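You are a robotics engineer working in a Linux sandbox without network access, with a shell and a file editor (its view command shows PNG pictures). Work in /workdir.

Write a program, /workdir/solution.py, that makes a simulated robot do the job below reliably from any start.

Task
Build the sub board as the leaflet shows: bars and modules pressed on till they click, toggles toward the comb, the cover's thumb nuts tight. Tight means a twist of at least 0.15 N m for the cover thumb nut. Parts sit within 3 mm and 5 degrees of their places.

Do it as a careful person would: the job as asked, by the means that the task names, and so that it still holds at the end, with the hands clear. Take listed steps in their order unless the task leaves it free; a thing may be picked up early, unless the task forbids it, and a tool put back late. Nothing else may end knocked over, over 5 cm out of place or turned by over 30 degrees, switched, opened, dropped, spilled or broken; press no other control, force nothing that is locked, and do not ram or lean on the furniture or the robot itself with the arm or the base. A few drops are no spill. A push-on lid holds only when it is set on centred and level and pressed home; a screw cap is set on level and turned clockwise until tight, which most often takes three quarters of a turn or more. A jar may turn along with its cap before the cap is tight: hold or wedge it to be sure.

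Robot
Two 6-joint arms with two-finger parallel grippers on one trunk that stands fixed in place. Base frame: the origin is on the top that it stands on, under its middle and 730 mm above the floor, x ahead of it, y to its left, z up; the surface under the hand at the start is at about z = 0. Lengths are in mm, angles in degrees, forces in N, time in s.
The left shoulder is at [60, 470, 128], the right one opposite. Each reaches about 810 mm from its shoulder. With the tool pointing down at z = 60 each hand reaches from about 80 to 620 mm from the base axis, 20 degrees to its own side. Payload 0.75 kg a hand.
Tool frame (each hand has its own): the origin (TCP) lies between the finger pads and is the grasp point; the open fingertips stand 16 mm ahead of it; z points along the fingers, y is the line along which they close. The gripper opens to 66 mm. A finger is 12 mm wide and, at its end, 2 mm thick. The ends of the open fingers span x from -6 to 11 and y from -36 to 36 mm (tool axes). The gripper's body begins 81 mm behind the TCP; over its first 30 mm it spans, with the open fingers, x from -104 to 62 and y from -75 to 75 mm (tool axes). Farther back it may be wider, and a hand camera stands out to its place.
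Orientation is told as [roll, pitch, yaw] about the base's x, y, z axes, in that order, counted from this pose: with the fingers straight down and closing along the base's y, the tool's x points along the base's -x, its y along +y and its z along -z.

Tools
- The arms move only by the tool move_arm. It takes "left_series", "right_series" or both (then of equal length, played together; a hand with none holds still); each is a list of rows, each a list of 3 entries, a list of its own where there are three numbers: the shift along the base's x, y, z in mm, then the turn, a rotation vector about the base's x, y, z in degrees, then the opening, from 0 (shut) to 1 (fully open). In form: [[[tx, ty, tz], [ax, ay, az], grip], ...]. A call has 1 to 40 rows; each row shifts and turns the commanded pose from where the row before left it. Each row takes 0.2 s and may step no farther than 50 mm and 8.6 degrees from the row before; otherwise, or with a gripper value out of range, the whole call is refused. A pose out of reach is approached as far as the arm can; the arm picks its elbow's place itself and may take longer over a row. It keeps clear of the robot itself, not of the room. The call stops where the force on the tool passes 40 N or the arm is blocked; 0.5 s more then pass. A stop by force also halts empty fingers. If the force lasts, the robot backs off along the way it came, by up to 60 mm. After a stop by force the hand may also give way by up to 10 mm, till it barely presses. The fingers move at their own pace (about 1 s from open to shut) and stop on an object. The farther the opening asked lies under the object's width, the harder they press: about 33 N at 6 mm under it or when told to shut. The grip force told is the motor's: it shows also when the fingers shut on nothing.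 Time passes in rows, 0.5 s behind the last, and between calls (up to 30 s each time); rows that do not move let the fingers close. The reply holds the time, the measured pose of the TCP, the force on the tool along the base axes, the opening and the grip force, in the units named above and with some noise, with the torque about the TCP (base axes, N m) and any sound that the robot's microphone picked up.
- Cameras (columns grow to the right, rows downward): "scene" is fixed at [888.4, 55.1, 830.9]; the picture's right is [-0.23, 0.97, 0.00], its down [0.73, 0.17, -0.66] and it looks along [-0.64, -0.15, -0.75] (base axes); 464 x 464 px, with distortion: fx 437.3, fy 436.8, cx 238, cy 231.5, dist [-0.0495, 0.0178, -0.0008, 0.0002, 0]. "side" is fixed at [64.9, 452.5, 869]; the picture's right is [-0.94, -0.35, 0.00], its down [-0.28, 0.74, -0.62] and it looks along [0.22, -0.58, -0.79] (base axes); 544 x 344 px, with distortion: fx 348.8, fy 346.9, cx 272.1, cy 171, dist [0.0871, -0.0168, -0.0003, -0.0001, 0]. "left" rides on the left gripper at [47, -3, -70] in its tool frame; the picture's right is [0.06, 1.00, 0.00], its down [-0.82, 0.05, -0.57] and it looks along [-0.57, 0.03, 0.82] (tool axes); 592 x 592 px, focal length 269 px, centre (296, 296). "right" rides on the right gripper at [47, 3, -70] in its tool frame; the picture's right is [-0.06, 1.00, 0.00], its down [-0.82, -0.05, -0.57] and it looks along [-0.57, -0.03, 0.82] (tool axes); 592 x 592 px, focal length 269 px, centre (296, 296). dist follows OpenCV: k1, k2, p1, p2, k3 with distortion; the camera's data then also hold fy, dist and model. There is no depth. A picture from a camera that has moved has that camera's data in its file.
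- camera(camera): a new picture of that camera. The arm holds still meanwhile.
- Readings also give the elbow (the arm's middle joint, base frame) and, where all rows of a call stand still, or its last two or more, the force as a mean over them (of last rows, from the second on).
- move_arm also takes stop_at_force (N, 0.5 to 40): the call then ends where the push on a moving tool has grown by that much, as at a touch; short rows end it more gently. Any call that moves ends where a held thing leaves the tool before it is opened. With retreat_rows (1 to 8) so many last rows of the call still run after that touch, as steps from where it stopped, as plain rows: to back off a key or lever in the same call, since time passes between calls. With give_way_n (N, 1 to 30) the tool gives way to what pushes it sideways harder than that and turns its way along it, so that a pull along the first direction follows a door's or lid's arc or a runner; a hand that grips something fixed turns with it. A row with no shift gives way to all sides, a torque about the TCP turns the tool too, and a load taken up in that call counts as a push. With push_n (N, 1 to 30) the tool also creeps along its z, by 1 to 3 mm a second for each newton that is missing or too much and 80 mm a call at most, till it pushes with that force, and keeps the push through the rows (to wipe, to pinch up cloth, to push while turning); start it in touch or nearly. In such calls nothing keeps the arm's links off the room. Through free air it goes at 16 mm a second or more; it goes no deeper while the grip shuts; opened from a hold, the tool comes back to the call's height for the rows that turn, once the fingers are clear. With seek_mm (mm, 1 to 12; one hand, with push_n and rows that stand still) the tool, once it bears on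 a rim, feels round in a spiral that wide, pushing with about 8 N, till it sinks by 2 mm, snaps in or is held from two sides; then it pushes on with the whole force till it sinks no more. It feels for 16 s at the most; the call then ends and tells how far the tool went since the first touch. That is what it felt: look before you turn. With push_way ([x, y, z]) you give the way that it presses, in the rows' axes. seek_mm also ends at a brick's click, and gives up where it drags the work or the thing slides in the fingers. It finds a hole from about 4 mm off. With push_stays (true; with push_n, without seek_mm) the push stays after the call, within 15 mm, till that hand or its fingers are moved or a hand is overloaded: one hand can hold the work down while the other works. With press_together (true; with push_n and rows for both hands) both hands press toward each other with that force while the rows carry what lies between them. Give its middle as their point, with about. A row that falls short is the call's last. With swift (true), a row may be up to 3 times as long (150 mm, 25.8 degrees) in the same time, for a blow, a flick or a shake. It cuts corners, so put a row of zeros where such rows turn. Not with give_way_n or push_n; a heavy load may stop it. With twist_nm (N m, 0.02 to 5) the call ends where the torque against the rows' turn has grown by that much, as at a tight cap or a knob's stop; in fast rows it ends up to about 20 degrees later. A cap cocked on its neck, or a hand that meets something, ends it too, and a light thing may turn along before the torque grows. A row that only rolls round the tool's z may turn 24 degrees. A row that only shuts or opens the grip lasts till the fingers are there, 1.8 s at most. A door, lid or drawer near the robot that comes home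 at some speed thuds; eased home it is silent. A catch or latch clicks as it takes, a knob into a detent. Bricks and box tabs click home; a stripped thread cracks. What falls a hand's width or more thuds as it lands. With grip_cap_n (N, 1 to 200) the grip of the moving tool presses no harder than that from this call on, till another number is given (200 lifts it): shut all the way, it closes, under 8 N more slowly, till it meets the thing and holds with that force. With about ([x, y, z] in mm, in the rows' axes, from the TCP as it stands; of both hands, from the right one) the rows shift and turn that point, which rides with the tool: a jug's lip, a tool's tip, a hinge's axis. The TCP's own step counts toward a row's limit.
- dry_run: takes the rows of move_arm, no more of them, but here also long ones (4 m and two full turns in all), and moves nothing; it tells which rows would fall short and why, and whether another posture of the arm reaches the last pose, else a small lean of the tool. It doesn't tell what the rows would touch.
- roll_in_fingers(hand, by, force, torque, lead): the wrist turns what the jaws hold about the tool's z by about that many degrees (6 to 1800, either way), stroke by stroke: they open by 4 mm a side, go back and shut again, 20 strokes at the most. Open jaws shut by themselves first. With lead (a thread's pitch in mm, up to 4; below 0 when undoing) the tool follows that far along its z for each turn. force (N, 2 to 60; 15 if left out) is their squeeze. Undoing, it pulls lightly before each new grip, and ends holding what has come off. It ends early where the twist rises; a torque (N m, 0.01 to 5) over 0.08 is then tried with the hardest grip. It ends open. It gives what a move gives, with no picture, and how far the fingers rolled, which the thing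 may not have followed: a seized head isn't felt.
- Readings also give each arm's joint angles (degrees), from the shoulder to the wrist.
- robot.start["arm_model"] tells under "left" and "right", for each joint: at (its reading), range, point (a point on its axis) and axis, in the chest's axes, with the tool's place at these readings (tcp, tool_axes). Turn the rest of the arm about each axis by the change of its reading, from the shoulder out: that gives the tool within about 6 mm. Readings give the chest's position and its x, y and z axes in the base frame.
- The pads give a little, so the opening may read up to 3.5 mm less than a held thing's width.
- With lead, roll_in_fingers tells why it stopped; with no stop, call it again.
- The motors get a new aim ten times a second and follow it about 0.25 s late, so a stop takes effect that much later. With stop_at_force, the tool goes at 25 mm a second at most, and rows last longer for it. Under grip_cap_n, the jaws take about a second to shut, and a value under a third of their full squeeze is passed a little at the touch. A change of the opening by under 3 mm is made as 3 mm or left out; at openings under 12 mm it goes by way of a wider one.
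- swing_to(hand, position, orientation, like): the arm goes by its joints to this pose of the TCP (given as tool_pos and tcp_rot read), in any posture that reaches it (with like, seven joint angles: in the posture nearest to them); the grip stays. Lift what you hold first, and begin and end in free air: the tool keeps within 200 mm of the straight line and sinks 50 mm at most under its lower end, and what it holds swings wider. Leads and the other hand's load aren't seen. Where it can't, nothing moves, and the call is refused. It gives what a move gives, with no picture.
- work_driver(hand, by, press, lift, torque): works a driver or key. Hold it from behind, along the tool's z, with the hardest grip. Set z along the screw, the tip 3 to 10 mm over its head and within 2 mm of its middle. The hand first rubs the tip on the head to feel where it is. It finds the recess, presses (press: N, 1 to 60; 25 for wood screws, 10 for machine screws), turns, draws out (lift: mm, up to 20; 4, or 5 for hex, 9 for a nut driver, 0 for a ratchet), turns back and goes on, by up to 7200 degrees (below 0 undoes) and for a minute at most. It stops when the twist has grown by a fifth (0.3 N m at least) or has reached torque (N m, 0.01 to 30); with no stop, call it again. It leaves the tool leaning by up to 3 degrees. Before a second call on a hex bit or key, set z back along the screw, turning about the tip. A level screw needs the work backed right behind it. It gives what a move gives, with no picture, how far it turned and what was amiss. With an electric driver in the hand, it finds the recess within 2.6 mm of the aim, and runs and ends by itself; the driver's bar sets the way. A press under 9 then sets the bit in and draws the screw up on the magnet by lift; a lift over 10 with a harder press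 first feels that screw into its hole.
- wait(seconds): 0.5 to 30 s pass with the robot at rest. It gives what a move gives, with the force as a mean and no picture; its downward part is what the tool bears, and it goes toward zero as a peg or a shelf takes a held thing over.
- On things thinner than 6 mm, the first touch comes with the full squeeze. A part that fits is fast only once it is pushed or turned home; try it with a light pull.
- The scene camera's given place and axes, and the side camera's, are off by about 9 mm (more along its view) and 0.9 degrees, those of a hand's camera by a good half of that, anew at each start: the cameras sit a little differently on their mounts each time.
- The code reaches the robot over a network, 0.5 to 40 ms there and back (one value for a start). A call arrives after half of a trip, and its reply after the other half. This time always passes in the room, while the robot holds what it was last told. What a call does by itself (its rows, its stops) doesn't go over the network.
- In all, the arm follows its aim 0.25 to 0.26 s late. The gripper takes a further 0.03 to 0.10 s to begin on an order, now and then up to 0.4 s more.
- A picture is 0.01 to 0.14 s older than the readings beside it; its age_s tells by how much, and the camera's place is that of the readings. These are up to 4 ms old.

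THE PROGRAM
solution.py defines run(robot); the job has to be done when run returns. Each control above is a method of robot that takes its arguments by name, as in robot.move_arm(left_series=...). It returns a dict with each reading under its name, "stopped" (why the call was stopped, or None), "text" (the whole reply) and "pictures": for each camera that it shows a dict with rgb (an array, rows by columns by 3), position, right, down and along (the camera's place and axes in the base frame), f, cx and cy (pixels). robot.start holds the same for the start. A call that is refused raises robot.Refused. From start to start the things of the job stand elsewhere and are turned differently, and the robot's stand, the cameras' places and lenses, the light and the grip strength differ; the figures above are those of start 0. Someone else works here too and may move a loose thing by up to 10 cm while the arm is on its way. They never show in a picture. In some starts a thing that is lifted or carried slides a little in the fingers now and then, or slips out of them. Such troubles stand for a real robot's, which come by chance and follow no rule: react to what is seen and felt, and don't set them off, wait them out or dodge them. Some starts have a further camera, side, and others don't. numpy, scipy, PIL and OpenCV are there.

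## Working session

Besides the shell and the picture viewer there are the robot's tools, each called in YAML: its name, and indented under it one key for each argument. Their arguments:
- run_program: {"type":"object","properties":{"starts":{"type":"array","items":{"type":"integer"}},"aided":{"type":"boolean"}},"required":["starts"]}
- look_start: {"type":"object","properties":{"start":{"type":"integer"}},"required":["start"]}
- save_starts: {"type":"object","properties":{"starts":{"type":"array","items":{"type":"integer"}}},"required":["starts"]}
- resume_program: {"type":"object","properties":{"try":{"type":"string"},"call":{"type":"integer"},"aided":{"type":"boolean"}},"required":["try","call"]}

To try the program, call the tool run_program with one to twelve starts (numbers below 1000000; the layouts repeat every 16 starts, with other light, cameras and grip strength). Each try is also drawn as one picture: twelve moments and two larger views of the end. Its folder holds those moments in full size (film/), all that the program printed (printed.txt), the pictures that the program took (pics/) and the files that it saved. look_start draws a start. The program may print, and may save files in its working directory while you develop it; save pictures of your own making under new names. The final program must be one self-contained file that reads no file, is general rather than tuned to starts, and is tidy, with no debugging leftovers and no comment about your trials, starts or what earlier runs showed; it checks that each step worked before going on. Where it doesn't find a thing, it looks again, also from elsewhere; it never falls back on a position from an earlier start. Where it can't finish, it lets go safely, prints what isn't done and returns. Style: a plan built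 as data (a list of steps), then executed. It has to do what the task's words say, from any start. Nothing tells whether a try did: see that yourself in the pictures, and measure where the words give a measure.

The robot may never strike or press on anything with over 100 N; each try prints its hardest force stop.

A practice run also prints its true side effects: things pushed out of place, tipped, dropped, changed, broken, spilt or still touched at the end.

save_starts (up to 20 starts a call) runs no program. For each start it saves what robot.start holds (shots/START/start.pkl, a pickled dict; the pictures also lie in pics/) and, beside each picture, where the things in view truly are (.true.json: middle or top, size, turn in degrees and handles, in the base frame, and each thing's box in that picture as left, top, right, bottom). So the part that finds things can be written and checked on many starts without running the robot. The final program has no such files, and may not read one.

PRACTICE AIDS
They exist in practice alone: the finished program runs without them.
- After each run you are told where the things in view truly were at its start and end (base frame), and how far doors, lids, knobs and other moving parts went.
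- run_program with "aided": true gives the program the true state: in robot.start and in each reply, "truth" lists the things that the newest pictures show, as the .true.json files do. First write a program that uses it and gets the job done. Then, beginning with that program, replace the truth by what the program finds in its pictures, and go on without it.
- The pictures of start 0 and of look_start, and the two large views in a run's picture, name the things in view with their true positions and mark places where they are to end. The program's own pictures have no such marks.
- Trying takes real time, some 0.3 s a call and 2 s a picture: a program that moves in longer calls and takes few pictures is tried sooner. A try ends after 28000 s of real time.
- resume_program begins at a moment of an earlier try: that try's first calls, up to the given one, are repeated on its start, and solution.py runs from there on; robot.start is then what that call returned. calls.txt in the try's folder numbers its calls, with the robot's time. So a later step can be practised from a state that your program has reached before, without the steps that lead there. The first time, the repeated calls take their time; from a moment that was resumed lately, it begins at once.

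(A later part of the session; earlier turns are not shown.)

```bash
cd /workdir/dev; cat src/30_vision.py | tail -c +12001; cat src/40_arm.py
```

```text
s, sign * edge_rates(view, world, normals, pivot)))
    if sum(len(p[1]) for p in placed) < 8:
        return None
    rates = np.vstack([p[4] for p in placed])
    span = 5
    if spread is not None:
        span = int(np.clip(2.6 * np.percentile(np.sqrt(((rates @ spread) * rates).sum(1)), 80) + 2, 6, 60))
    profiles = [edge_profiles(*p[:4], span) for p in placed]
    return (rates, np.concatenate([p[3].weight for p in placed]), np.vstack([p[0] for p in profiles]),
            np.vstack([p[1] for p in profiles]), span)


def edge_group(view, body, scene, pivot, most=700):
    edges = seen_edges(view, body, scene, most)
    return view, carry(body.frame, edges.points), edges.tangents @ body.frame[:3, :3].T, edges, pivot


def fit_camera(view, marks, scene, spread, search=2000, rounds=3):
    """Moves the view's camera so that the marks, bodies with known places, match the picture."""
    def measure(frame, wide):
        view.frame = frame
        return measure_edges([edge_group(view, mark, scene, view.eye) for mark in marks], wide, -1)

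    view.frame, fit = fit_frame(view.frame, spread, measure, search, rounds)
    return fit


def fit_body(views, body, scene, spread, search=2000, rounds=3, thorough=False):
    """The body's frame that matches the views best. It turns about its middle, as spread says."""
    centre = pose(body.shape.middle)

    def measure(frame, wide):
        trial = body.moved(frame @ inverse(centre))
        groups = [edge_group(view, trial, scene, frame[:3, 3], 400) for view in views]
        for group in groups if thorough else ():
            even_out(group[3])
        return measure_edges(groups, wide)

    frame, fit = fit_frame(body.frame @ centre, spread, measure, search, rounds, thorough)
    return frame @ inverse(centre), fit


def doubt(shift, rotation, axes=np.eye(3)):
    """A covariance for nudges, from standard deviations along and about the given axes."""
    both = np.kron(np.eye(2), axes)
    return both @ np.diag(np.r_[np.ones(3) * shift, np.ones(3) * rotation] ** 2) @ both.T
# ----------------------------------------------------------------------------------------------
# An arm: its kinematics, what its camera has taught about them, and its moves
# ----------------------------------------------------------------------------------------------
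UPPER_ARM, CRANK, FOREARM, WRIST_TO_TOOL, LONGEST_REACH = 305.94, 11.31, 300.0, 199.7, 590.0
JOINT_LOW, JOINT_HIGH = np.array([-150, -95, 10, -150, 8, -172]), np.array([150, 68, 174, 150, 123, 172])
FINGERS_DOWN = np.diag([-1.0, 1.0, -1.0])
STILL = np.array([0.05, 0.2, 0.12, 0.08, 0.08, 0.08])
YIELD = np.array([0.2, 0.2, 0.2, 0.35, 0.35, 0.35])
SETTLED = np.array([1, 1, 0.6, 0.6, 0.6, 0.6])


def hinge(axis, degrees):
    cos, sin = np.cos(degrees * RAD), np.sin(degrees * RAD)
    i, j = (axis + 1) % 3, (axis + 2) % 3
    axes = np.zeros(np.shape(degrees) + (3, 3))
    axes[..., axis, axis], axes[..., i, i], axes[..., j, j], axes[..., j, i], axes[..., i, j] = 1, cos, cos, sin, -sin
    return axes


def linkage(shoulder, joints):
    """The tool's frame, the elbow, the wrist, and the axes of the six joints."""
    q = np.moveaxis(joints, -1, 0)
    turret = hinge(2, q[0])
    elbow = shoulder + UPPER_ARM * (turret @ hinge(1, q[1] + CRANK))[..., 2]
    fore = turret @ hinge(1, q[1] + q[2]) @ hinge(2, q[3])
    wrist = elbow + FOREARM * fore[..., 2]
    hand = fore @ hinge(1, q[4]) @ hinge(2, q[5])
    axes = [turret[..., 2], turret[..., 1], turret[..., 1], fore[..., 2], fore[..., 1], hand[..., 2]]
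    return pose(wrist + WRIST_TO_TOOL * hand[..., 2], hand), elbow, wrist, axes


def solve_joints(shoulder, frames):
    """The joints, elbow up, that put the tool at these frames or as near as the arm stretches."""
    axes = frames[..., :3, :3]
    wrist = frames[..., :3, 3] - WRIST_TO_TOOL * axes[..., 2] - shoulder
    out = np.hypot(wrist[..., 0], wrist[..., 1])
    cos = (out ** 2 + wrist[..., 2] ** 2 - UPPER_ARM ** 2 - FOREARM ** 2) / (2 * UPPER_ARM * FOREARM)
    bend = np.arccos(np.clip(cos, -1, 1))
    lean = np.arctan2(out, wrist[..., 2]) - np.arctan2(FOREARM * np.sin(bend), UPPER_ARM + FOREARM * np.cos(bend))
    turret = np.arctan2(wrist[..., 1], wrist[..., 0])
    rest = np.swapaxes(hinge(2, turret / RAD) @ hinge(1, (lean + bend) / RAD), -1, -2) @ axes
    return np.stack([turret, lean - CRANK * RAD, bend + CRANK * RAD, np.arctan2(rest[..., 1, 2], rest[..., 0, 2]),
                     np.arccos(np.clip(rest[..., 2, 2], -1, 1)), np.arctan2(rest[..., 2, 1], -rest[..., 2, 0])],
                    axis=-1) / RAD


def joint_room(joints):
    """Degrees between the joints and their nearest limit; a stretched elbow counts as one."""
    room = np.minimum(joints - JOINT_LOW, JOINT_HIGH - joints).min(-1)
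    return np.minimum(room, joints[..., 2] - 33)


def gravity_load(shoulder, joints):
    """The torque of the arm's own weight on each joint, in N m."""
    tool, elbow, wrist, axes = linkage(shoulder, joints)
    weights = [(1, 7.8, shoulder + 0.75 * (elbow - shoulder)), (2, 7.3, elbow + 0.62 * (wrist - elbow)),
               (5, 9.5, carry(tool, (-7, 0, -102)))]
    return np.array([sum(weight * np.cross(Z, place - pivot) @ axis for last, weight, place in weights if j <= last)
                     for j, (pivot, axis) in enumerate(zip([shoulder, shoulder, elbow] + [wrist] * 3, axes))]) / 1000


class Calibration:
    """A Kalman filter for where the tool truly is in the kit's frame, given the joint readings."""
    OFFSET, SAG, BASE, TOOL, LOCAL = (slice(6 * i, 6 * i + 6) for i in range(5))
    LOCAL_DOUBT = np.array([0.8, 0.8, 1.0, 0.25, 0.25, 0.2])
    USUAL_LOAD = np.array([0, 6, 4, 0, 0, 0])

    def __init__(self, shoulder, base):
        self.shoulder, self.base = shoulder, base
        self.state = np.zeros(30)
        self.spread = np.diag(np.r_[1, 0.7, 0.7, 3.2, 2.5, 1.5, 0, 0.1, 0.3, 1, 1, 0, 7, 7, 5, 0.3, 0.3, 0.6,
                                    1, 1, 2, 0.3, 0.3, 0.5, self.LOCAL_DOUBT] ** 2)

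    def base_frame(self, state=None):
        return nudged(self.base, (self.state if state is None else state)[self.BASE])

    def tool(self, joints, state=None):
        state = self.state if state is None else state
        load = gravity_load(self.shoulder, joints) - self.USUAL_LOAD
        read = linkage(self.shoulder, joints + state[self.OFFSET] + state[self.SAG] * load)[0]
        return nudged(self.base_frame(state) @ read @ nudged(pose(), state[self.TOOL]), state[self.LOCAL])

    def rough_joints(self, frames):
        read = inverse(self.base_frame()) @ frames @ inverse(nudged(pose(), self.state[self.TOOL]))
        return solve_joints(self.shoulder, read) - self.state[self.OFFSET]

    def rough_linkage(self, joints):
        tool, elbow, wrist, _ = linkage(self.shoulder, joints + self.state[self.OFFSET])
        base = self.base_frame()
        return base @ tool @ nudged(pose(), self.state[self.TOOL]), carry(base, elbow), carry(base, wrist)

    def joints(self, frame):
        joints = wanted = self.rough_joints(frame)
        for _ in range(3):
            joints = joints + wrapped(wanted - self.rough_joints(self.tool(joints)))
        return joints

    def travelled(self, degrees):
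        keep = np.ones(30)
        keep[self.LOCAL] = np.exp(-np.linalg.norm(degrees) / 60)
        self.state *= keep
        self.spread *= np.outer(keep, keep)
        self.spread[self.LOCAL, self.LOCAL] += np.diag((1 - keep[self.LOCAL] ** 2) * self.LOCAL_DOUBT ** 2)

    def loosen(self, shift):
        """Allows for a board that has slid on the table."""
        self.spread[self.BASE, self.BASE] += doubt((shift, shift, 0), (0, 0, shift / 8))

    def predict(self, joints, mount):
        """The camera's frame, how it follows the state, and its doubt."""
        camera = self.tool(joints) @ mount
        rates = np.array([offset(self.tool(joints, self.state + 0.01 * e) @ mount, camera) for e in np.eye(30)]).T
        rates *= 100
        return camera, rates, rates @ self.spread @ rates.T + doubt(0.25, 0.08)

    def correct(self, rates, before, step, after):
        gain = self.spread @ rates.T @ np.linalg.inv(before)
        self.state += gain @ step
        self.spread += gain @ (after - before) @ gain.T


class Lag:
    """Learns by how much each joint trails its command: a bias, sag under load, and friction."""

    def __init__(self):
        self.state = np.array([[0, 0, 0.06], [0.2, -0.17, 0.7], [0, -0.1, 0.4], [0, -0.3, 0.17], [0, -0.3, 0.23],
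                               [0, 0, 0.12]])
        self.spread = np.array([np.diag([0.5, 0.3 if j > 2 else 0.05, 0.1 + 0.3 * self.state[j, 2]]) ** 2
                                for j in range(6)])

    def expect(self, load, way):
        return (self.state * np.c_[np.ones(6), load, way]).sum(1)

    def learn(self, load, way, lag, moved, noise):
        terms = np.c_[np.ones(6), load, way]
        for j in np.flatnonzero(moved):
            gain = self.spread[j] @ terms[j] / (terms[j] @ self.spread[j] @ terms[j] + noise ** 2)
            self.state[j] += gain * (lag[j] - self.state[j] @ terms[j])
            self.spread[j] -= np.outer(gain, terms[j] @ self.spread[j])

    def forget(self, degrees):
        self.spread[:, 0, 0] += degrees ** 2


def eased(frames, step):
    """The frames of rows that follow a path with a gentle start and end, at most step mm apart."""
    shifts = np.linalg.norm(np.diff(frames[:, :3, 3], axis=0), axis=1)
    turns = np.linalg.norm(rotvec(frames[1:, :3, :3] @ np.swapaxes(frames[:-1, :3, :3], 1, 2)), axis=1)
    way = np.r_[0, np.cumsum(np.maximum(shifts / step, turns / min(7.5, step / 3)) + 1e-9)]
    count = 1
    while True:
        pace = np.minimum(0.4 * np.minimum(np.arange(1, count + 1), np.arange(count, 0, -1)), 1)
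        if pace.sum() >= way[-1]:
            break
        count += 1
    places = np.interp(np.cumsum(pace) / pace.sum() * way[-1], way, np.arange(len(way)))
    index = np.minimum(places.astype(int), len(frames) - 2)
    return [nudged(frames[i], (p - i) * offset(frames[i + 1], frames[i])) for i, p in zip(index, places)]


class Arm:
    def __init__(self, robot, side, base):
        self.robot, self.side = robot, side
        self.shoulder = np.array([60, 470 if side == 'left' else -470, 127.9])
        self.calibration, self.lag = Calibration(self.shoulder, base), Lag()
        self.mount = nominal_mount(side)
        self.grip, self.way, self.parked = 1.0, np.zeros(6), False
        self.held, self.in_hand, self.anchor, self.clicked = None, None, None, False
        self.read(robot.start)
        self.assume_command()

    def read(self, reply):
        side = self.side
        axes = Rotation.from_euler('xyz', reply[side + '_tcp_rot'], degrees=True).as_matrix() @ FINGERS_DOWN
        self.reply, self.reading = reply, pose(reply[side + '_tool_pos'], axes)
        self.joints = solve_joints(self.shoulder, self.reading)
        self.opening, self.force = reply[side + '_opening'], np.array(reply[side + '_ft_force'])
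        self.twist = -axes[:, 2] @ reply[side + '_wrist_torque']

    def assume_command(self):
        """Guesses the command from the readings, where it is not known."""
        lag = self.lag.expect(gravity_load(self.shoulder, self.joints), self.way)
        self.command, self.guessing = linkage(self.shoulder, self.joints + lag)[0], True

    def restate_command(self):
        """Tells the robot the command outright, so that it is known again. For use in free air."""
        self.assume_command()
        angles = Rotation.from_matrix(self.command[:3, :3] @ FINGERS_DOWN).as_euler('xyz', degrees=True)
        try:
            self.call('swing_to', hand=self.side, position=self.command[:3, 3].tolist(), orientation=angles.tolist(),
                      like=list(self.reply[self.side + '_joint angles']))
            self.guessing = bool(self.reply['stopped'])
        except self.robot.Refused:
            self.lag.forget(0.5)

    def tool(self):
        return self.calibration.tool(self.joints)

    def call(self, control, **arguments):
        before = self.joints
        self.read(getattr(self.robot, control)(**arguments))
        self.calibration.travelled(self.joints - before)
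        self.parked = False
        self.clicked |= 'snap' in self.reply['text'] or 'click' in self.reply['text']
        return self.reply

    def play(self, frames):
        """Commands these frames, one a row. Tells whether the arm got through them."""
        for first in range(0, len(frames), 40):
            rows = []
            for frame in frames[first:first + 40]:
                step = offset(frame, self.command)
                rows.append([step[:3].tolist(), step[3:].tolist(), self.grip])
                self.command = frame
            reply = self.call('move_arm', **{self.side + '_series': rows})
            if reply['stopped']:
                self.command = self.reading
                self.lag.forget(0.3)
                return False
            if 'out of reach' in reply['text']:
                self.assume_command()
                return False
        return True

    def follow(self, legs, step=40, touch=False):
        """Moves along legs, each an array of joint angles, and allows for the joints' lag."""
        frames, before, command = [], self.joints, self.command
        for leg in legs:
            last = leg[-1] - leg[-min(len(leg), 5)]
            moving = (np.abs(last) > 0.3) | (np.abs(leg[-1] - leg[0]) > STILL)
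            self.way = np.where(moving, np.sign(last), self.way)
            lead = self.lag.expect(gravity_load(self.shoulder, leg[-1]), self.way)
            old_lead = wrapped(solve_joints(self.shoulder, command) - leg[0])
            share = np.minimum(np.linspace(0, 3, len(leg)), 1)[:, None]
            path = linkage(self.shoulder, leg + old_lead + share * (lead - old_lead))[0]
            frames += eased(path, step)
            command = path[-1]
        through = self.play(frames)
        if through and not touch:
            self.lag.forget(min(0.2, 0.02 + np.abs(self.joints - before).max() / 100))
            self.learn(moving, 0.15 if step < 20 else 0.4)
        return through

    def commanded(self):
        return self.joints + wrapped(solve_joints(self.shoulder, self.command) - self.joints)

    def learn(self, moved, noise):
        self.lag.learn(gravity_load(self.shoulder, self.joints), self.way, self.commanded() - self.joints, moved, noise)

    def straight(self, start, goal):
        """The joint angles of a straight way from the joint angles start to the tool frame goal."""
        end = self.calibration.joints(goal)
        path = solve_joints(self.shoulder, line(*linkage(self.shoulder, np.array([start, end]))[0], 16))
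        return np.unwrap(np.vstack([start, path[1:]]), period=360, axis=0)

    def reaches(self, frames):
        return joint_room(self.calibration.rough_joints(frames)) > -3

    def move(self, goal, step=12, touch=False):
        return self.reaches(goal) and self.follow([self.straight(self.joints, goal)], step, touch)

    def miss(self, goal, point=(0, 0, TIP)):
        """The step that would bring this point of the tool to where it lies at goal."""
        return offset(goal @ pose(point), self.tool() @ pose(point))

    def settle(self, goal, tolerance, tries, point=(0, 0, TIP)):
        for _ in range(tries):
            if np.abs(self.miss(goal, point) * SETTLED).max() < tolerance:
                return
            if not self.move(goal, 10):
                return

    def rates(self, point):
        """How this point of the tool shifts and turns with a degree of each joint."""
        here = self.tool() @ pose(point)
        return np.array([offset(self.calibration.tool(self.joints + 0.1 * e) @ pose(point), here) for e in np.eye(6)]).T * 10

    def bear(self, goal, point, newtons, steer=0.8):
        """Bears down by so much more, and steers the point of the tool sideways toward where it lies at goal."""
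        rates, miss = self.rates(point), self.miss(goal, point)
        miss[2] = 0
        change = steer * np.linalg.solve(rates, miss) - YIELD * rates[2] / RAD / 1000 * newtons
        return self.turn_joints(np.array([change / 2, change]))

    def turn_joints(self, changes):
        """Adds these changes, one a row, to the joint angles now commanded."""
        return self.play(linkage(self.shoulder, self.commanded() + changes)[0])

    def wiggle(self, reach, twist):
        """Takes the fingertips round a spiral with the joints that move most freely, while the others bear down."""
        row = np.arange(1, 37)
        size, phase = np.minimum(0.25 + 0.75 * row / 30, (36 - row) / 4), row * np.pi / 4
        changes = np.zeros((36, 6))
        changes[:, 0] = reach * np.sin(phase) / np.linalg.norm((self.reading[:3, 3] - self.shoulder)[:2]) / RAD
        changes[:, 4] = 0.8 * reach * np.cos(phase) / (WRIST_TO_TOOL + TIP) / RAD
        changes[:, 5] = twist * np.sin(0.62 * phase)
        return self.turn_joints(size[:, None] * changes)

    def roll(self, degrees):
        """Turns the last joint alone."""
        return self.turn_joints(np.linspace(0, degrees, int(abs(degrees) / 8.1) + 2)[1:, None] * np.eye(6)[5])

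    def set_opening(self, width):
        self.grip = float(np.clip(width / FULL_OPENING, 0, 1))
        parked = self.parked
        self.play([self.command])
        self.parked = parked

    def picture(self):
        """A new view, placed by the kinematics alone."""
        return self.view_of(self.robot.camera(camera=self.side)['pictures'][self.side])

    def view_of(self, picture):
        fingers = np.split(carry(inverse(self.mount), both_fingers(FINGER_HULL, self.opening)), 2)
        return View(picture, self.tool() @ self.mount, [ConvexHull(finger).equations for finger in fingers])

    def locate(self, view, marks, scene):
        """Corrects the view's place, and the calibration, by the marks. Gives the fit."""
        camera, rates, spread = self.calibration.predict(self.joints, self.mount)
        rough = np.trace(spread[:3, :3]) > 25
        view.frame = camera
        fit = fit_camera(view, marks, scene, spread, 8000 if rough else 600, 5 if rough else 2)
        if fit.score > (0.5 if rough else 0.4) and fit.support > (150 if rough else 25):
            self.calibration.correct(rates, spread, offset(view.frame, camera), fit.spread)
            view.located = True
        else:
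            view.frame = camera
        return fit

    def find_mount(self, views):
        """Finds how the camera sits on the gripper, from the fingers in views of known opening."""
        def measure(frame, wide):
            groups = []
            for view, opening in views:
                view.frame = frame
                groups.append(finger_edges(view, opening))
            return measure_edges(groups, wide, -1)

        start = nominal_mount(self.side)
        self.mount, fit = fit_frame(start, doubt((3, 3, 7), 0.45, start[:3, :3]), measure, 8000, 5)
        return fit.score


def nominal_mount(side):
    sign = 1 if side == 'right' else -1
    along = unit((-0.572, -0.035 * sign, 0.82))
    down = unit(np.cross(along, (-0.06 * sign, 1, 0)))
    return pose((47.4, 3 * sign, -70), np.c_[np.cross(down, along), down, along])


def finger_edges(view, opening):
    points, ahead, weight = [], [], []
    for first, second, start, end, count, worth in FINGER_LINES:
        a, b = FINGER_CORNERS[first], FINGER_CORNERS[second]
        points.append(a + np.linspace(start, end, count)[:, None] * (b - a))
        ahead.append(points[-1] + unit(b - a))
        weight += [worth] * count
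    points, ahead = both_fingers(np.vstack(points), opening), both_fingers(np.vstack(ahead), opening)
    seen = view.inside(view.project(points)[0], 4)
    edges = Edges(points[seen], (ahead - points)[seen], np.zeros(seen.sum(), int), np.zeros((seen.sum(), 3)),
                  np.tile(weight, 2)[seen])
    return view, edges.points, edges.tangents, edges, view.eye
```

```bash
cd /workdir/dev; cat src/50_plan.py; sed -n 1,30p src/10_geometry.py
```

```text
# ----------------------------------------------------------------------------------------------
# Room to move: a map of heights, ways through the air, and routes of grasps
# ----------------------------------------------------------------------------------------------
@functools.lru_cache(maxsize=96)
def outline_heights(shape, frame_bytes):
    """The corner and the heights, mm by mm, of a shape seen from above."""
    body = Body('', shape, np.frombuffer(frame_bytes).reshape(4, 4))
    corners = body.corners()
    low, high = np.floor(corners.min(0)[:2]).astype(int), np.ceil(corners.max(0)[:2]).astype(int)
    xs, ys = np.arange(low[0], high[0] + 1.0), np.arange(low[1], high[1] + 1.0)
    eye = np.r_[(low + high) / 2 + 0.01, 1e5]
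    heights = np.empty((len(xs), len(ys)), np.float32)
    for first in range(0, len(xs), 50):
        x, y = np.meshgrid(xs[first:first + 50], ys, indexing='ij')
        rays = (np.c_[x.ravel(), y.ravel(), np.zeros(x.size)] - eye) / eye[2]
        heights[first:first + 50] = np.maximum(eye[2] - cast([body], eye, rays).depth, -500).reshape(x.shape)
    return low, heights


class Relief:
    """The heights of the table and of the bodies on it."""

    def __init__(self, bodies, low=(-120, -800), high=(840, 720)):
        self.low = np.array(low, int)
        self.heights = np.zeros(np.array(high, int) - self.low, np.float32)
        for body in bodies:
            corner, patch = outline_heights(body.shape, body.frame.tobytes())
            first = np.maximum(corner - self.low, 0)
            last = np.minimum(corner - self.low + patch.shape, self.heights.shape)
            if np.all(last > first):
                here = self.heights[first[0]:last[0], first[1]:last[1]]
                skip = first - (corner - self.low)
                np.maximum(here, patch[skip[0]:skip[0] + len(here), skip[1]:skip[1] + here.shape[1]], out=here)
        self.maps = {}

    def grown(self, radius):
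        """The cell size and the map in which each height spreads by radius, or shrinks."""
        if radius not in self.maps:
            cell = 1 if radius < 8 else 4
            heights = cv2.dilate(self.heights, np.ones((cell, cell), np.uint8), anchor=(0, 0))[::cell, ::cell]
            span = np.arange(-(abs(radius) // cell), abs(radius) // cell + 1)
            disc = (np.hypot(*np.meshgrid(span, span)) <= abs(radius) / cell + 0.3).astype(np.uint8)
            self.maps[radius] = cell, (cv2.dilate if radius > 0 else cv2.erode)(np.ascontiguousarray(heights), disc)
        return self.maps[radius]

    def under(self, points, radius=0):
        cell, heights = self.grown(radius)
        x, y = (np.clip((points[..., k] - float(self.low[k] - 0.5)) / cell, 0, size - 1).astype(np.int32)
                for k, size in enumerate(heights.shape))
        return heights.take(x * heights.shape[1] + y)

    def gap(self, points, radius):
        """For each set of points, its least height over whatever stands within radius."""
        return (points[..., 2] - self.under(points, radius)).min(-1)

    def hand_gap(self, tools, openings, radii=(2, 5, 12)):
        """The height that the gripper has to spare at each of these tool frames."""
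        gap = self.gap(carry_all(tools, HAND_SKIN), radii[2]) - 6
        for points, radius, margin in ((FINGER_END, radii[0], 0.3), (FINGER_SHANK, radii[1], 2)):
            for side in (1, -1):
                fingers = shifted(tools, tools[:, :3, 1] * (side * np.reshape(openings, (-1, 1)) / 2))
                gap = np.minimum(gap, self.gap(carry_all(fingers, points * (1, side, 1)), radius) - margin)
        return gap

    def arm_gap(self, elbows, wrists):
        share = np.linspace(0, 0.8, 7)[:, None]
        return self.gap(wrists[:, None] + share * (elbows - wrists)[:, None], 44) - 40


def foot_room(arm, tools, openings):
    """How far the hand keeps outside the rounded block that the robot guards about the arm's own foot."""
    reads = shifted(linkage(arm.shoulder, arm.calibration.rough_joints(tools))[0], -arm.shoulder * (1, 1, 0))
    halves = reads[:, :3, 1] * np.reshape(openings, (-1, 1)) / 2
    fingers = [carry_all(shifted(reads, side * halves), FINGER_SKIN * (1, side, 1)) for side in (1, -1)]
    points = np.concatenate(fingers + [carry_all(reads, HAND_SKIN)], axis=1)
    x, y = np.maximum(np.abs(points[..., 0]) - 35, 0), np.maximum(np.abs(points[..., 1]) - 23, 0)
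    return np.maximum(np.sqrt(x ** 2 + y ** 2) - 73.6, points[..., 2] - 84).min(1)


def trunk_room(arm, tools, points=HAND_SKIN):
    """How far these points of the tool keep from the robot's trunk."""
    points = carry_all(inverse(arm.calibration.base_frame()) @ tools, np.vstack([points, FINGER_HULL[:1]]))
    return (np.sqrt(points[..., 0] ** 2 + points[..., 1] ** 2) - 35 - np.float32(25) * (points[..., 2] < 130)).min(1)


def raised(arm, joints, height):
    """The joint angles of a way up till the tool is at height: straight, but drawn in where the reach ends."""
    read = linkage(arm.shoulder, joints)[0]
    frames = line(read, shifted(read, max(height - arm.calibration.rough_linkage(joints)[0][2, 3], 0) * Z), 16)
    wrists = frames[:, :3, 3] - WRIST_TO_TOOL * frames[:, :3, 2] - arm.shoulder
    reach = max(LONGEST_REACH, np.linalg.norm(wrists[0]))
    out = np.hypot(wrists[:, 0], wrists[:, 1])
    excess = np.maximum(out - np.sqrt(reach ** 2 - wrists[:, 2] ** 2), 0)
    path = solve_joints(arm.shoulder, shifted(frames, -excess[:, None] * unit(wrists * (1, 1, 0))))
    path = np.unwrap(np.vstack([joints, path[1:]]), period=360, axis=0)
    return np.clip(path, np.minimum(JOINT_LOW, joints), np.maximum(JOINT_HIGH, joints))


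def air_way(arm, end, relief, load):
    """Legs from where the arm is to the joint angles end: up, across and down. load rides with the tool."""
    best, bulk = None, HAND_SKIN if load is None else np.vstack([HAND_SKIN, load])
    for height in range(40, 341, 20):
        up, down = raised(arm, arm.joints, height), raised(arm, end, height)[::-1]
        share = np.linspace(0, 1, 12 + int(np.abs(down[0] - up[-1]).max() / 2))[:, None]
        for bow in (0, 6, 12, 20):
            across = up[-1] + share * (down[0] - up[-1])
            across[:, 0] += np.sign(arm.shoulder[1]) * bow * np.sin(np.pi * share[:, 0])
            tools, elbows, wrists = arm.calibration.rough_linkage(across)
            room = trunk_room(arm, tools, bulk)
            if room.min() >= min(25, room[0] - 3, room[-1] - 3):
                break
        gap = min(relief.hand_gap(tools, arm.opening, (12, 12, 24)).min(), relief.arm_gap(elbows, wrists).min(),
                  foot_room(arm, tools, arm.opening).min() + 12, np.inf if load is None else relief.gap(carry_all(tools, load), 12).min())
        if best is None or gap > best[0] + 1:
            best = gap, [leg for leg in (up, across, down) if np.abs(leg[-1] - leg[0]).max() > 0.02]
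        if gap > 26:
            break
    return best


Grasps = namedtuple('Grasps', 'frames widths costs groups seats')
Leg = namedtuple('Leg', 'part arm row grasp square width origin target final')
APPROACH_GAP = 5.0
LEG_COST = 10.0
SKEWS = (0, 8, -8, 15, -15)


def list_grasps(kind):
    """Every tool frame, in the part's frame, that takes one of its pinches. Twins share a group."""
    rows = []
    for number, pinch in enumerate(kind.pinches):
        first = -Z if abs(pinch.axis[2]) < 0.5 else X
        for group, (degrees, side) in enumerate(itertools.product(range(0, 360, 15), (1, -1))):
            along, across = turn(degrees * pinch.axis) @ first, side * pinch.axis
            pad = (0 if kind.twins is ANY_WAY and degrees == 0 else PAD_X, 0, TIP - PAD_DEPTH)
            frame = pose(pinch.point, np.c_[np.cross(across, along), across, along]) @ inverse(pose(pad))
            rows += [(twin @ frame, pinch.width, pinch.cost, 48 * number + group, pinch.seats) for twin in kind.twins]
    return Grasps(*[np.array(column) for column in zip(*rows)])


def resting(kind, down, place=(0, 0, 0), yaw=0.0):
    """The frame of a part that rests with this direction down, its middle over place."""
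    axes = turn(yaw * Z) @ swing(down, -Z)
    middle = axes @ kind.shape.middle
    return pose(np.array(place, float) - (middle[0], middle[1], (kind.shape.points @ axes[2]).min()), axes)


def open_grasps(kind, grasps, frame):
    """The grasps whose fingers can come straight down beside the part as it lies."""
    tools = frame @ grasps.frames
    rows = np.flatnonzero((angle(tools[:, :3, 2], -Z) < 66) & (np.abs(tools[:, 2, 1]) < 0.36))
    if len(rows):
        lifted = shifted(frame, 300 * Z - frame[:3, 3])
        own = Relief([Body('', kind.shape, lifted)], (-200, -200), (200, 200))
        wide = grasps.widths[rows] + 2 * APPROACH_GAP
        rows = rows[own.hand_gap(lifted @ grasps.frames[rows], wide, (1, 3, 12)) > 0]
    return rows


def grasp_costs(arm, relief, tools, widths, seating=None):
    """How awkward each tool frame is for the arm: infinite where it cannot be."""
    joints, final = arm.calibration.rough_joints(tools), seating is not None
    above = shifted(tools, max(35, seating.clear + 20 if final else 0) * Z)
    room = np.minimum(joint_room(joints), joint_room(arm.calibration.rough_joints(above)))
    cost = np.full(len(tools), np.inf)
    rows = np.flatnonzero(room > 2)
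    if len(rows):
        tools, widths = tools[rows], widths[rows]
        wide = widths + 2 * APPROACH_GAP
        free = np.minimum(relief.hand_gap(tools, widths + 6, (0, 2, 12)),
                          relief.arm_gap(*arm.calibration.rough_linkage(joints[rows])[1:])) > 0
        own = np.minimum(foot_room(arm, tools, wide), trunk_room(arm, tools) + 6)
        free &= own > 0
        rows, tools, wide, own = rows[free], tools[free], wide[free], own[free]
    if len(rows):
        tilt = angle(tools[:, :3, 2], -Z)
        cramped = 3 * (relief.hand_gap(tools, wide, (4, 12, 24)) < 0) + 14 * (relief.hand_gap(tools, wide) < 0)
        cost[rows] = ((tilt / (4 if final else 25)) ** 2 + 3 * (tools[:, 2, 1] / 0.2) ** 2 + (0 if final else cramped)
                      + 4 * np.exp(-room[rows] / 8) + np.abs(joints[rows, 5]) / 150 + np.abs(joints[rows, 3]) / 90
                      + 18 * np.exp(-own / 4.5) + np.maximum(-np.sign(arm.shoulder[1]) * tools[:, 1, 3] - 100, 0) / 40)
    return cost


def free_spots(relief, radius, count=16):
    """Level, open places on the table or the board, well apart, the roomiest first."""
    x, y = np.meshgrid(np.arange(120, 500, 10.0), np.arange(-490, 320, 10.0))
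    spots = np.c_[x.ravel(), y.ravel(), np.zeros(x.size)]
    spots[:, 2] = relief.under(spots)
    reach = int(radius) + 6
    inside = np.minimum(spots[:, :2] - (BOARD_X[0], BOARD_Y[0]), (BOARD_X[1], BOARD_Y[1]) - spots[:, :2]).min(1)
    level = np.where(inside > 0, (inside > reach) & (np.abs(spots[:, 2] - BOARD_TOP) < 0.5),
                     (spots[:, 2] < 0.5) & (np.abs(spots[:, 1]) < 250))
    spots = spots[level & (relief.under(spots, reach) < spots[:, 2] + 0.5)]
    crowding = sum(np.minimum(relief.under(spots, reach + more) - spots[:, 2], 60) for more in (12, 32, 60, 92))
    chosen = []
    for spot in spots[np.argsort(crowding, kind='stable')]:
        if len(chosen) < count and all(np.linalg.norm(spot - other) > 75 for other in chosen):
            chosen.append(spot)
    return chosen


def cost_table(grasps, rows, frames, arms, relief, seating=None, barred=()):
    """For each frame of a part, and each arm and group of grasps: the least cost, and the grasp that has it.

    barred holds the side and the tool frame of each grasp that has failed before."""
    shape = len(frames), len(arms), grasps.groups.max() + 1
    table, choice = np.full(shape, np.inf), np.zeros(shape, int)
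    tools, widths = (frames[:, None] @ grasps.frames[rows]).reshape(-1, 4, 4), np.tile(grasps.widths[rows], len(frames))
    for a, arm in enumerate(arms):
        cost = np.concatenate([grasp_costs(arm, relief, tools[first:first + 500], widths[first:first + 500], seating)
                               for first in range(0, len(tools) + 1, 500)])
        for side, tool in barred:
            cost += 8 * (side == arm.side) * (np.abs(tools - tool)[:, :3, :3].max((1, 2)) < 0.3)
        cost = cost.reshape(len(frames), -1) + grasps.costs[rows] / 2
        for column, row in enumerate(rows):
            better = cost[:, column] < table[:, a, grasps.groups[row]]
            table[better, a, grasps.groups[row]] = cost[better, column]
            choice[better, a, grasps.groups[row]] = row
    return table.reshape(len(frames), -1), choice.reshape(len(frames), -1)


def first_grasps(part, grasps, arms, relief, barred):
    """For each arm and group of grasps: the cost of taking the part as it lies, the grasp, and its frame.

    The fingers may come askew, since they square the part up."""
    options, pad = [], pose((PAD_X, 0, TIP - PAD_DEPTH))
    for skew in SKEWS:
        askew = grasps._replace(frames=grasps.frames @ pad @ pose(axes=turn(skew * X)) @ inverse(pad))
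        rows = open_grasps(part.kind, askew, part.frame)
        (cost,), (choice,) = cost_table(askew, rows, part.frame[None], arms, relief, barred=barred)
        options.append((cost + 8 * bool(skew) + abs(skew) / 2, choice, askew.frames[choice]))
    costs, choices, frames = (np.array(column) for column in zip(*options))
    best = costs.argmin(0), np.arange(costs.shape[1])
    return costs[best], choices[best], frames[best]


def plan_route(part, step, arms, relief, barred=(), held=None):
    """The first leg, and the cost, of the cheapest chain of grasps and set-downs that brings the part to its seat.

    With no step, the part is only to go to some free place. held is a leg that has to end at another place."""
    kind, grasps, goal = part.kind, list_grasps(part.kind), step and step.goal
    groups = grasps.groups.max() + 1
    if held is None:
        start, start_rows, start_frames = first_grasps(part, grasps, arms, relief, barred)
    else:
        start = np.where(np.arange(len(arms) * groups) == arms.index(held.arm) * groups + grasps.groups[held.row], 0, np.inf)
        start_rows, start_frames = [held.row] * len(start), [held.grasp] * len(start)
    if not np.isfinite(start.min()):
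        return None, np.inf
    frames, extra = [part.frame if goal is None else goal], [0.0]
    rows = open_grasps(kind, grasps, frames[0])
    rows = rows[grasps.seats[rows] & (goal is not None)]
    table, choice = cost_table(grasps, rows, frames[0][None], arms, relief, step and step.seating)
    if held is not None or (start + table).min() > LEG_COST:
        spots = free_spots(relief, np.hypot(*(kind.shape.bounds[1] - kind.shape.middle)[:2]))
        shunned = part.middle() if goal is None else None if held is None else held.target[:3, 3]
        spots = [spot for spot in spots if shunned is None or np.linalg.norm(spot - shunned) > 120]
        for down, cost in kind.rests:
            if cost is not None and spots:
                yaws = (0,) if kind.twins is ANY_WAY and down[2] else range(0, 360, 30)
                places = np.array([resting(kind, down, spot, yaw) for spot in spots for yaw in yaws])
                more = cost_table(grasps, open_grasps(kind, grasps, places[0]), places, arms, relief)
                kept = 0 if goal is not None else 10 * (angle(part.frame[:3, :3] @ down, -Z) > 30)
                frames, extra = frames + list(places), extra + [cost + kept] * len(places)
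                table, choice = np.vstack([table, more[0]]), np.vstack([choice, more[1]])
    to_go = np.r_[0, np.full(len(frames) - 1, np.inf)] if goal is not None else np.array(extra)
    for _ in range(4):
        holding = (table + to_go[:, None]).min(0) + LEG_COST
        to_go[1:] = np.minimum(to_go, (table + holding).min(1) + extra)[1:]
    totals = start + table + to_go[:, None] + LEG_COST
    if held is not None:
        totals[0] = np.inf
    place, column = np.unravel_index(totals.argmin(), totals.shape)
    if not np.isfinite(totals[place, column]):
        return None, np.inf
    taken, left = start_rows[column], choice[place, column]
    target = frames[place] @ grasps.frames[left] @ inverse(grasps.frames[taken])
    leg = Leg(part, arms[column // groups], taken, start_frames[column], grasps.frames[taken], grasps.widths[taken],
              part.frame if held is None else held.origin, target, place == 0)
    return leg, totals[place, column]
import contextlib
import functools
import itertools
from collections import namedtuple

import cv2
import numpy as np
from scipy.spatial import ConvexHull
from scipy.spatial.transform import Rotation

# ----------------------------------------------------------------------------------------------
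# Poses: 4 x 4 matrices, in mm and degrees
# ----------------------------------------------------------------------------------------------
X, Y, Z = np.eye(3)
RAD = np.pi / 180


def unit(v):
    v = np.asarray(v, float)
    return v / np.maximum(np.linalg.norm(v, axis=-1, keepdims=True), 1e-12)


def turn(rotvec):
    return Rotation.from_rotvec(np.asarray(rotvec, float), degrees=True).as_matrix()


def rotvec(matrix):
    return Rotation.from_matrix(matrix).as_rotvec(degrees=True)
```

```bash
cd /workdir/dev; cat lib.py; cat x9.py; cat lg.sh; cat mkres.py; cat w1.py; ls ../runs; df -h /workdir | tail -1; nproc
```

```text
import sys,glob,pickle,os,time
for _f in sorted(glob.glob('/workdir/dev/src/*.py')): exec(compile(open(_f).read(),_f,'exec'))
np.set_printoptions(precision=2,suppress=True,linewidth=220)
_s=open('/workdir/dev/ba.py').read(); exec(_s[_s.index('def overlay'):_s.index('class Par')])
def start(n): return pickle.load(open(f'/workdir/shots/{n}/start.pkl','rb'))
def unpack(p): return dict(p,rgb=cv2.imdecode(p['rgb'],1))
def replay(d): return pickle.load(open(f'/workdir/runs/{d}/replay.pkl','rb'))
def rundir(pat): return os.path.basename(sorted(glob.glob(f'/workdir/runs/{pat}'))[-1])
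def survey(n):
    """views of layout n"""
    d=rundir(f'01[12]_start{112+n}'); R=replay(d); out,base,mounts,bases=pickle.load(open(f'/workdir/runs/{d}/views.pkl','rb')); vs=[]
    for side,i,frame,bl,loc,j in out:
        v=View(unpack(R[i][2]['pictures'][side]),frame,bl); v.side=side; v.name=f'{n}{side[0]}{len(vs)}'; v.located=loc; vs.append(v)
    return vs,bases,R
import re
def truth(n):
    txt=open('/workdir/truth_all.txt').read().split('== start ')[1:]; sh={2:-50,10:50,11:50,13:50}.get(n,0); out=[]
    for l in [t for t in txt if int(t.split()[0])==n][0].splitlines()[1:]:
        m=re.match(r'\s*(.*?) (\[.*?\]) (\[.*?\]) (\S+) (\S+) (\[.*?\])',l)
        out.append((m[1],np.array(eval(m[2]),float)-[0,sh,0],float(m[4]),float(m[5])))
    return out
def versus(name,shape,frame,T):
    c=carry(frame,shape.middle); ts=[t for t in T if t[0] in name]; t=min(ts,key=lambda t:np.linalg.norm(t[1]-c))
    return c-t[1],t[3],angle(frame[:3,2],Z),t[2],np.degrees(np.arctan2(-frame[1,1],-frame[0,1]))
class LazyViews:
    def __init__(s,R,rows): s.R=R; s.rows={r[1]:r for r in rows}
    def __iter__(s): return iter(s.rows)
    def __contains__(s,i): return i in s.rows
    def __getitem__(s,i):
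        tag,i,side,frame,bl,F,*more=s.rows[i]
        v=View(unpack(s.R[i][2]['pictures'][side]),frame,bl); v.name=str(i); v.tag=tag; v.i=i; v.F=F; v.side=side; v.more=more; return v
    def values(s): return (s[i] for i in s.rows)
    def items(s): return ((i,s[i]) for i in s.rows)
def snaps(d):
    R=replay(d); return LazyViews(R,pickle.load(open(f'/workdir/runs/{d}/views.pkl','rb'))),R
def bodies_of(v):
    ps=make_parts()
    for p in ps: p.frame=v.F[p.name]
    return [p for p in ps if p.frame is not None]
def track(d,side):
    R=replay(d); S=np.array([60,470 if side=='left' else -470,127.9])
    def rd(r): return pose(r[side+'_tool_pos'],Rotation.from_euler('xyz',r[side+'_tcp_rot'],degrees=True).as_matrix()@FINGERS_DOWN)
    cmd=rd(R[0][2]); out=[]
    for i,(name,kw,r) in enumerate(R):
        if name!='move_arm' or side+'_series' not in kw: continue
        if r['stopped']: break
        path=[solve_joints(S,cmd)]
        for t,a,g in kw[side+'_series']: cmd=nudged(cmd,np.r_[t,a]); path.append(solve_joints(S,cmd))
        q=solve_joints(S,rd(r)); out.append((i,np.array(path),q,np.r_[r[side+'_ft_force'],r[side+'_wrist_torque']],r['time'],gravity_load(S,q)))
    return out
def dbg(*a): pass
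def main(robot):
    b=Bench(robot,make_parts()); b.survey(); a=b.arms['right']; b.use(a)
    p=min((q for q in b.parts if 'nut' in q.name and q.frame is not None),key=lambda q:q.frame[1,3])
    vs=b.look_at(a,p.middle(),150); vs+=b.look_at(a,p.middle(),150,earlier=[v.frame for v in vs]); b.examine(p,vs); dbg('nut',p.frame[:3,3]); checkpoint(b,Step(None,'looked',None))
    rel=b.relief(p); f=pose(p.frame[:3,3]); a.set_opening(33); out=[]
    for z,off in ((10.5,0),(10.5,3.5),(13,0),(13,3.5)):
        kind=nut()._replace(pinches=[Pinch((0,off,z),X,25,0)],twins=[pose(axes=turn(k*Z)) for k in range(0,360,15)])
        g=list_grasps(kind); rows=open_grasps(kind,g,f); T=f@g.frames[rows]
        room=foot_room(a,T,33); free=(rel.hand_gap(T,31,(0,2,12))>0)&(joint_room(a.calibration.rough_joints(T))>2)
        for k in np.argsort(-np.where(free,room,-99))[:8]:
            qs=np.array([a.calibration.joints(shifted(T[k],h*Z)) for h in (160,100,70,50,40,30,20,10,5,0)]); way=np.sign(qs[-1]-qs[-3])
            qs=qs+a.lag.expect(gravity_load(a.shoulder,qs[-1]),way)
            fr=linkage(a.shoulder,np.vstack([np.linspace(a.joints,qs[0],9)[1:-1],qs]))[0]; rows_=[]; c=a.command
            for x in fr: s=offset(x,c); rows_.append([s[:3].tolist(),s[3:].tolist(),a.grip]); c=x
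            t=robot.dry_run(right_series=rows_)['text']
            dbg(z,off,'room',room[k],'lean',angle(T[k,:3,2],-Z),T[k,:3,1],t[:120].replace('right hand would fall short: ','').replace("the arm would meet the robot's body",''))
    a.set_opening(66)
    def drag(way,behind,lean,newtons):
        top=p.middle()*(1,1,0)+(p.frame[2,3]+16)*Z-behind*way; out=unit((top-a.shoulder)*(1,1,0))
        axes=np.array([turn(lean*np.cross(Z,out))@turn(d*Z)@FINGERS_DOWN for d in range(0,360,15)])
        T=pose(top-axes@(PAD_X,0,TIP),axes); room=np.minimum(foot_room(a,T,0),joint_room(a.calibration.rough_joints(T))); t=T[room.argmax()]; dbg('drag room',room.max(),t[:3,1])
        a.set_opening(0); b.travel(a,shifted(t,30*Z)); a.move(shifted(t,8*Z),10); a.settle(shifted(t,6*Z),1,3)
        for depth in (1,3,5,7):
            ok=a.move(shifted(t,-depth*Z),4,touch=True); dbg('down',ok,a.miss(t),a.force)
            if a.force[2]>newtons or not ok: break
        for k in (15,30):
            ok=a.move(shifted(t,-depth*Z+k*way),4,touch=True); dbg('along',ok,a.miss(t),a.force)
        a.move(shifted(a.tool(),40*Z)); a.set_opening(66); before=p.middle()
        vs=b.look_at(a,before+20*way,150); vs+=b.look_at(a,before+20*way,150,earlier=[v.frame for v in vs])
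        p.lose(before); search_all([p],vs,b.bodies()+[b.table]); dbg('moved',p.middle()-before,angle(p.frame[:3,2],Z))
    drag(Y,3,20,5); drag(-X,3,10,9); drag(unit((1,1,0)),0,0,3)
    b.park(a)
#!/bin/bash
# lg.sh rundir from to
sed 's/np.float[0-9]*//g; s/  */ /g' /workdir/runs/$1/log.txt | awk -F'[][]' -v a=${2:-0} -v b=${3:-99999} '$2>=a && $2<=b' | cut -c1-${W:-200}
# mkres.py rundir call  -> res.py (embedded state)
import sys,pickle,base64
S=pickle.load(open(f'/workdir/runs/{sys.argv[1]}/states.pkl','rb'))
if len(sys.argv)<3: print([(s[0],s[1]) for s in S]); sys.exit()
k=[i for i,s in enumerate(S) if s[0]==int(sys.argv[2])][0]
open('res.py','w').write(f'''
import base64
DONE={k}
def restore(robot):
    P,A,base=pickle.loads(base64.b64decode({base64.b64encode(S[k][2])!r}))
    b=Bench.__new__(Bench); b.robot=robot; b.parts=make_parts(); b.leaflet=LEAFLET.moved(LEAFLET.frame); b.table,b.stand=Body('table',TABLE,base),Body('stand',STAND,base); b.arms={{}}
    for p in b.parts: p.frame,p.seat,p.last_seen=P[p.name]
    for s,(c,l,d) in A.items():
        a=Arm(robot,s,base); a.calibration.__dict__.update(c); a.lag.__dict__.update(l); a.__dict__.update(d); b.arms[s]=a
    return b
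''')
# w1.py run calls... : hand views with the believed bodies; name=only these bodies; R=radius close-up about that body
from lib import *
d=sys.argv[1]; V,R=snaps(d); ims=[]; only=os.environ.get('B'); rad=float(os.environ.get('R',0)); size=int(os.environ.get('S',440))
for a in sys.argv[2:]:
    i=min(V,key=lambda k:abs(k-int(a))); v=V[i]; bs=bodies_of(v); show=[b for b in bs if (only in b.name if only else b.name==v.tag)]
    if os.environ.get('RAW'): draw=[]
    else: draw=show+([CASE] if os.environ.get('C') else [])
    if rad:
        pt=np.array(eval(os.environ['P'])) if os.environ.get('P') else show[0].middle()
        ims.append(closeup(v,pt,rad,size,draw,scene=bs+[CASE,BOARD],r=.6))
    else: ims.append(cv2.resize(overlay(v,draw,1,scene=bs+[CASE,BOARD],r=.6),(size,size)))
sheet(ims,min(len(ims),int(os.environ.get('N',3))))
002_start14
003_start0
004_start0
005_start0
006_start8
007_start3
008_start3
009_start106
010_start106
010_start107
011_start112
011_start113
011_start114
011_start115
012_start116
012_start117
012_start118
012_start119
012_start120
012_start121
012_start122
012_start123
012_start124
012_start125
012_start126
012_start127
013_start129
013_start138
014_start129
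015_start0
015_start3
016_start0
017_start3
018_start0
019_start0
020_start0
020_start10
020_start3
020_start5
021_start1
021_start10
021_start11
021_start12
021_start13
021_start15
021_start2
021_start7
022_start1008
022_start1009
022_start1011
022_start1012
022_start1014
022_start1016
022_start1017
022_start1019
022_start1020
022_start1022
023_start0
023_start1011
023_start1016
023_start1020
024_start1020
/dev/vda        252G  6.4G   75G   8% /
2
```

```bash
cd /workdir/dev; W=170 ./lg.sh 021_start1 700 1000 | grep -v "in hand" | head -60; sed -n 1,75p src/20_shapes.py
```

```text
[701] relocate 0.24 571.93 False
[701] NOT LOCATED
[703] relocate 0.27 560.33 False
[703] NOT LOCATED
[710] lined up 6 [ -9.6 2. -11.26 -0.95 1.35 0.32]
[711] SAID ['stopped in row 6 (right hand): the force on the tool passed its limit at 42 N (the readings are from after the stop); the commanded pose is now the measured 
[714] relocate 0.32 531.34 False
[714] NOT LOCATED
[720] SAID ['stopped in row 6 (right hand): the force on the tool passed its limit at 43 N (the readings are from after the stop); the commanded pose is now the measured 
[722] MISHAP sub board cover it does not go in
[722] DETOUR [ 408. -373.02 14.99]
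[726] set down [ 10.33 -32.46 1.44 -1.03 -0.68 -5. ] [-11.1 10.8 26.1]
[729] LEG sub board cover right (-46, 0, 49.5) True [ 397.43 -343.88 14.99] [288. -93. 48.] 0.10
[734] examine sub board cover [((-0.28), (0.1))] 0.09 326.02 [-5.8 5.55 3.38 -0.7 0.48 -3.87]
[734] local search None
[738] seek sub board cover 397.40 -343.84 []
[742] seek sub board cover 397.40 -343.84 []
[746] seek sub board cover 400 -440 []
[750] seek sub board cover 440 -200 []
[754] seek sub board cover 240 -290 []
[758] seek sub board cover 220 -490 []
[762] seek sub board cover 150 -330 []
[766] seek sub board cover 290 -90 []
[770] seek sub board cover 440 -20 []
[774] seek sub board cover 150 -130 []
[779] seek sub board cover 450 180 []
[783] seek sub board cover 140 120 []
[787] seek sub board cover 300 200 []
[791] seek sub board cover 320 370 []
[796] seek sub board cover 400 -440 []
[800] seek sub board cover 440 -200 []
[804] seek sub board cover 240 -290 []
[808] seek sub board cover 220 -490 []
[812] seek sub board cover 150 -330 []
[816] seek sub board cover 290 -90 []
[820] seek sub board cover 440 -20 []
[824] seek sub board cover 150 -130 []
[829] seek sub board cover 450 180 []
[833] seek sub board cover 140 120 []
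[837] seek sub board cover 300 200 []
[841] seek sub board cover 320 370 []
[846] seek sub board cover 240 -290 []
[850] seek sub board cover 220 -490 []
[854] seek sub board cover 150 -330 []
[858] seek sub board cover 150 -130 []
[862] seek sub board cover 440 -200 []
[866] seek sub board cover 440 -20 [('sub board cover', array([ 325.2 , -558.6 , 49.51]))]
[866] LEG sub board cover right (-46, 0, 49.5) True [ 323.17 -554.81 22.55] [288. -93. 48.] 9.06
[870] NOT LOCATED
[870] examine sub board cover [((-0.9), (0.07))] 0.05 334.38 [ 0.82 6.35 2.81 8.98 -4.01 4.94]
[870] local search None
[874] seek sub board cover 325.20 -558.60 []
[878] seek sub board cover 325.20 -558.60 []
[882] seek sub board cover 220 -490 []
[886] seek sub board cover 400 -440 []
[890] seek sub board cover 240 -290 []
[894] seek sub board cover 150 -330 []
[898] seek sub board cover 440 -200 [('sub board cover', array([ 382.43, -347.02, 41.9 ]))]
[898] LEG sub board cover right (-46, 0, 49.5) True [ 382.44 -347.1 14.6 ] [288. -93. 48.] 0.17
[902] examine sub board cover [((-0.31), (0.2))] 0.17 291.05 [-2.9 0.05 3.9 0.06 4.09 -0.2 ]
# ----------------------------------------------------------------------------------------------
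# The kit. Its frame has the table at z = 0, x away from the robot and y to the left.
# ----------------------------------------------------------------------------------------------
BOARD_X, BOARD_Y, BOARD_TOP = (186, 509.5), (-513, 330.3), 15
CASE_X, CASE_Y = 288, -93
FLOOR, WALL_TOP, RAIL_TOP, POST_TOP, STUD_TOP = 18.9, 46.7, 26.2, 86.2, 97.5
SLOT = 18
MODULE_FOOT = 21
STUDS = [(CASE_X - 66, CASE_Y + 100), (CASE_X + 66, CASE_Y - 100)]
MODULE_NESTS = [(408, 197, 2), (408, 112, 2), (263, 152, 1), (263, 87, 1), (263, 277, 1), (408, 272, 1),
                (263, 215, 1), (448, 37, 1)]


def outward(middle, side, start, width):
    return middle + side * start, middle + side * (start + width)


def case_solids():
    x, y = CASE_X, CASE_Y
    near, far = outward(x, -1, 87.2, 2.8), outward(x, 1, 87.2, 2.8)
    solids = [box(around(x, 180), around(y, 234.7), (BOARD_TOP, FLOOR), 'case'),
              box(near, around(y, 234.7), (BOARD_TOP, WALL_TOP), 'case'),
              box(far, around(y, 234.7), (BOARD_TOP, 26.2), 'case'),
              box(around(x, 35), around(y, 181), (FLOOR, RAIL_TOP), 'steel')]
    for side, colour in ((1, 'green'), (-1, 'blue')):
        solids += [box(far, outward(y, side, 15, 25), (BOARD_TOP, WALL_TOP), 'case'),
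                   box(far, outward(y, side, 70, 47.35), (BOARD_TOP, WALL_TOP), 'case'),
                   box(around(x, 180), outward(y, side, 114.55, 2.8), (BOARD_TOP, WALL_TOP), 'case'),
                   box(around(x, 39.4), outward(y, side, 90.5, 8), (FLOOR, 40.1), 'grey'),
                   box(around(x + 60, 9), around(y + side * 43, 50), paint(FLOOR), colour),
                   box(around(x, 60), outward(y, side, 117.8, 8.5), (BOARD_TOP, 26.4), 'strip')]
        solids += [box(outward(x, side, 90.3, 8.5), around(y + 93 * k, 30), (BOARD_TOP, 26.4), 'strip')
                   for k in (-1, 0, 1)]
        for end in (1, -1):
            solids.append(box(around(x + 60, 19), outward(y + side * 43, end, 35.65, 1.9), (FLOOR, 23.5), 'case'))
            solids += [box(outward(x + 60, k, 7.6, 1.9), outward(y + side * 43, end, 20.1, 16), (FLOOR, 23.5),
                           'case') for k in (1, -1)]
    for stud in STUDS:
        solids += [rod(*stud, 12, (FLOOR, POST_TOP), 'white'), rod(*stud, 4.6, (POST_TOP, STUD_TOP), 'steel')]
    return solids


def board_solids():
    solids = [box(BOARD_X, BOARD_Y, (0, BOARD_TOP), 'board'),
              box((408, 444), around(-113, 7), (BOARD_TOP, 26.2), 'strip', sharp=False)]
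    for side in (1, -1):
        solids += [box(around(x, 60), outward(y, side, 9 * poles + 0.2, 4.2), (BOARD_TOP, 22.4), 'strip')
                   for x, y, poles in MODULE_NESTS]
        solids += [box(outward(223, side, 6.4, 3.6), around(-363 + 70 * k, 28), (BOARD_TOP, 20.6), 'strip')
                   for k in (-1, 0, 1)]
        solids.append(box(around(436, 16), around(-113 + side * 36, 7), (BOARD_TOP, 26.2), 'strip'))
    return solids


RAIL_LINES = [[(CASE_X + x, CASE_Y + k * SLOT, RAIL_TOP) for x in (-16.5, 16.5)] for k in range(-4, 5)]
CASE = Body('case', Shape(case_solids(), 3, RAIL_LINES), pose())
BOARD = Body('board', Shape(board_solids(), 4), pose())
LEAFLET = Body('leaflet', Shape([box((0, 3), (-310, 120), (0, 330), 'paper')], 8),
               pose((526.6, 0, 0), turn(27.5 * Y)))
TABLE = Shape([box((-200, 900), (-900, 900), (-20, 0), 'wood', sharp=False)], 50)
STAND = Shape([rod(0, 0, size, (0, top), 'grey', sharp=False) for size, top in ((104, 60), (50, 900))]
              + [rod(60, y, size, (0, top), 'dark', sharp=False)
                 for y in (470, -470) for size, top in ((220, 22), (140, 190))], 50)

# ----------------------------------------------------------------------------------------------
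# The parts. Each has its origin under its middle and stands as it does in the finished board.
# rests: which of its directions may point down, and the cost of setting it down so (None: never).
# pinches: where and along what the fingers may close on it, and whether it can be seated so.
# twins: the turns that leave it alike. doubles: the moves after which its edges look much the same.
# ----------------------------------------------------------------------------------------------
Kind = namedtuple('Kind', 'shape rests pinches twins doubles', defaults=[()])
Pinch = namedtuple('Pinch', 'point axis width cost seats', defaults=[False])
ONE_WAY, TWO_WAYS, ANY_WAY = ([pose(axes=turn(a * Z)) for a in range(0, 360, step)] for step in (360, 180, 30))
```

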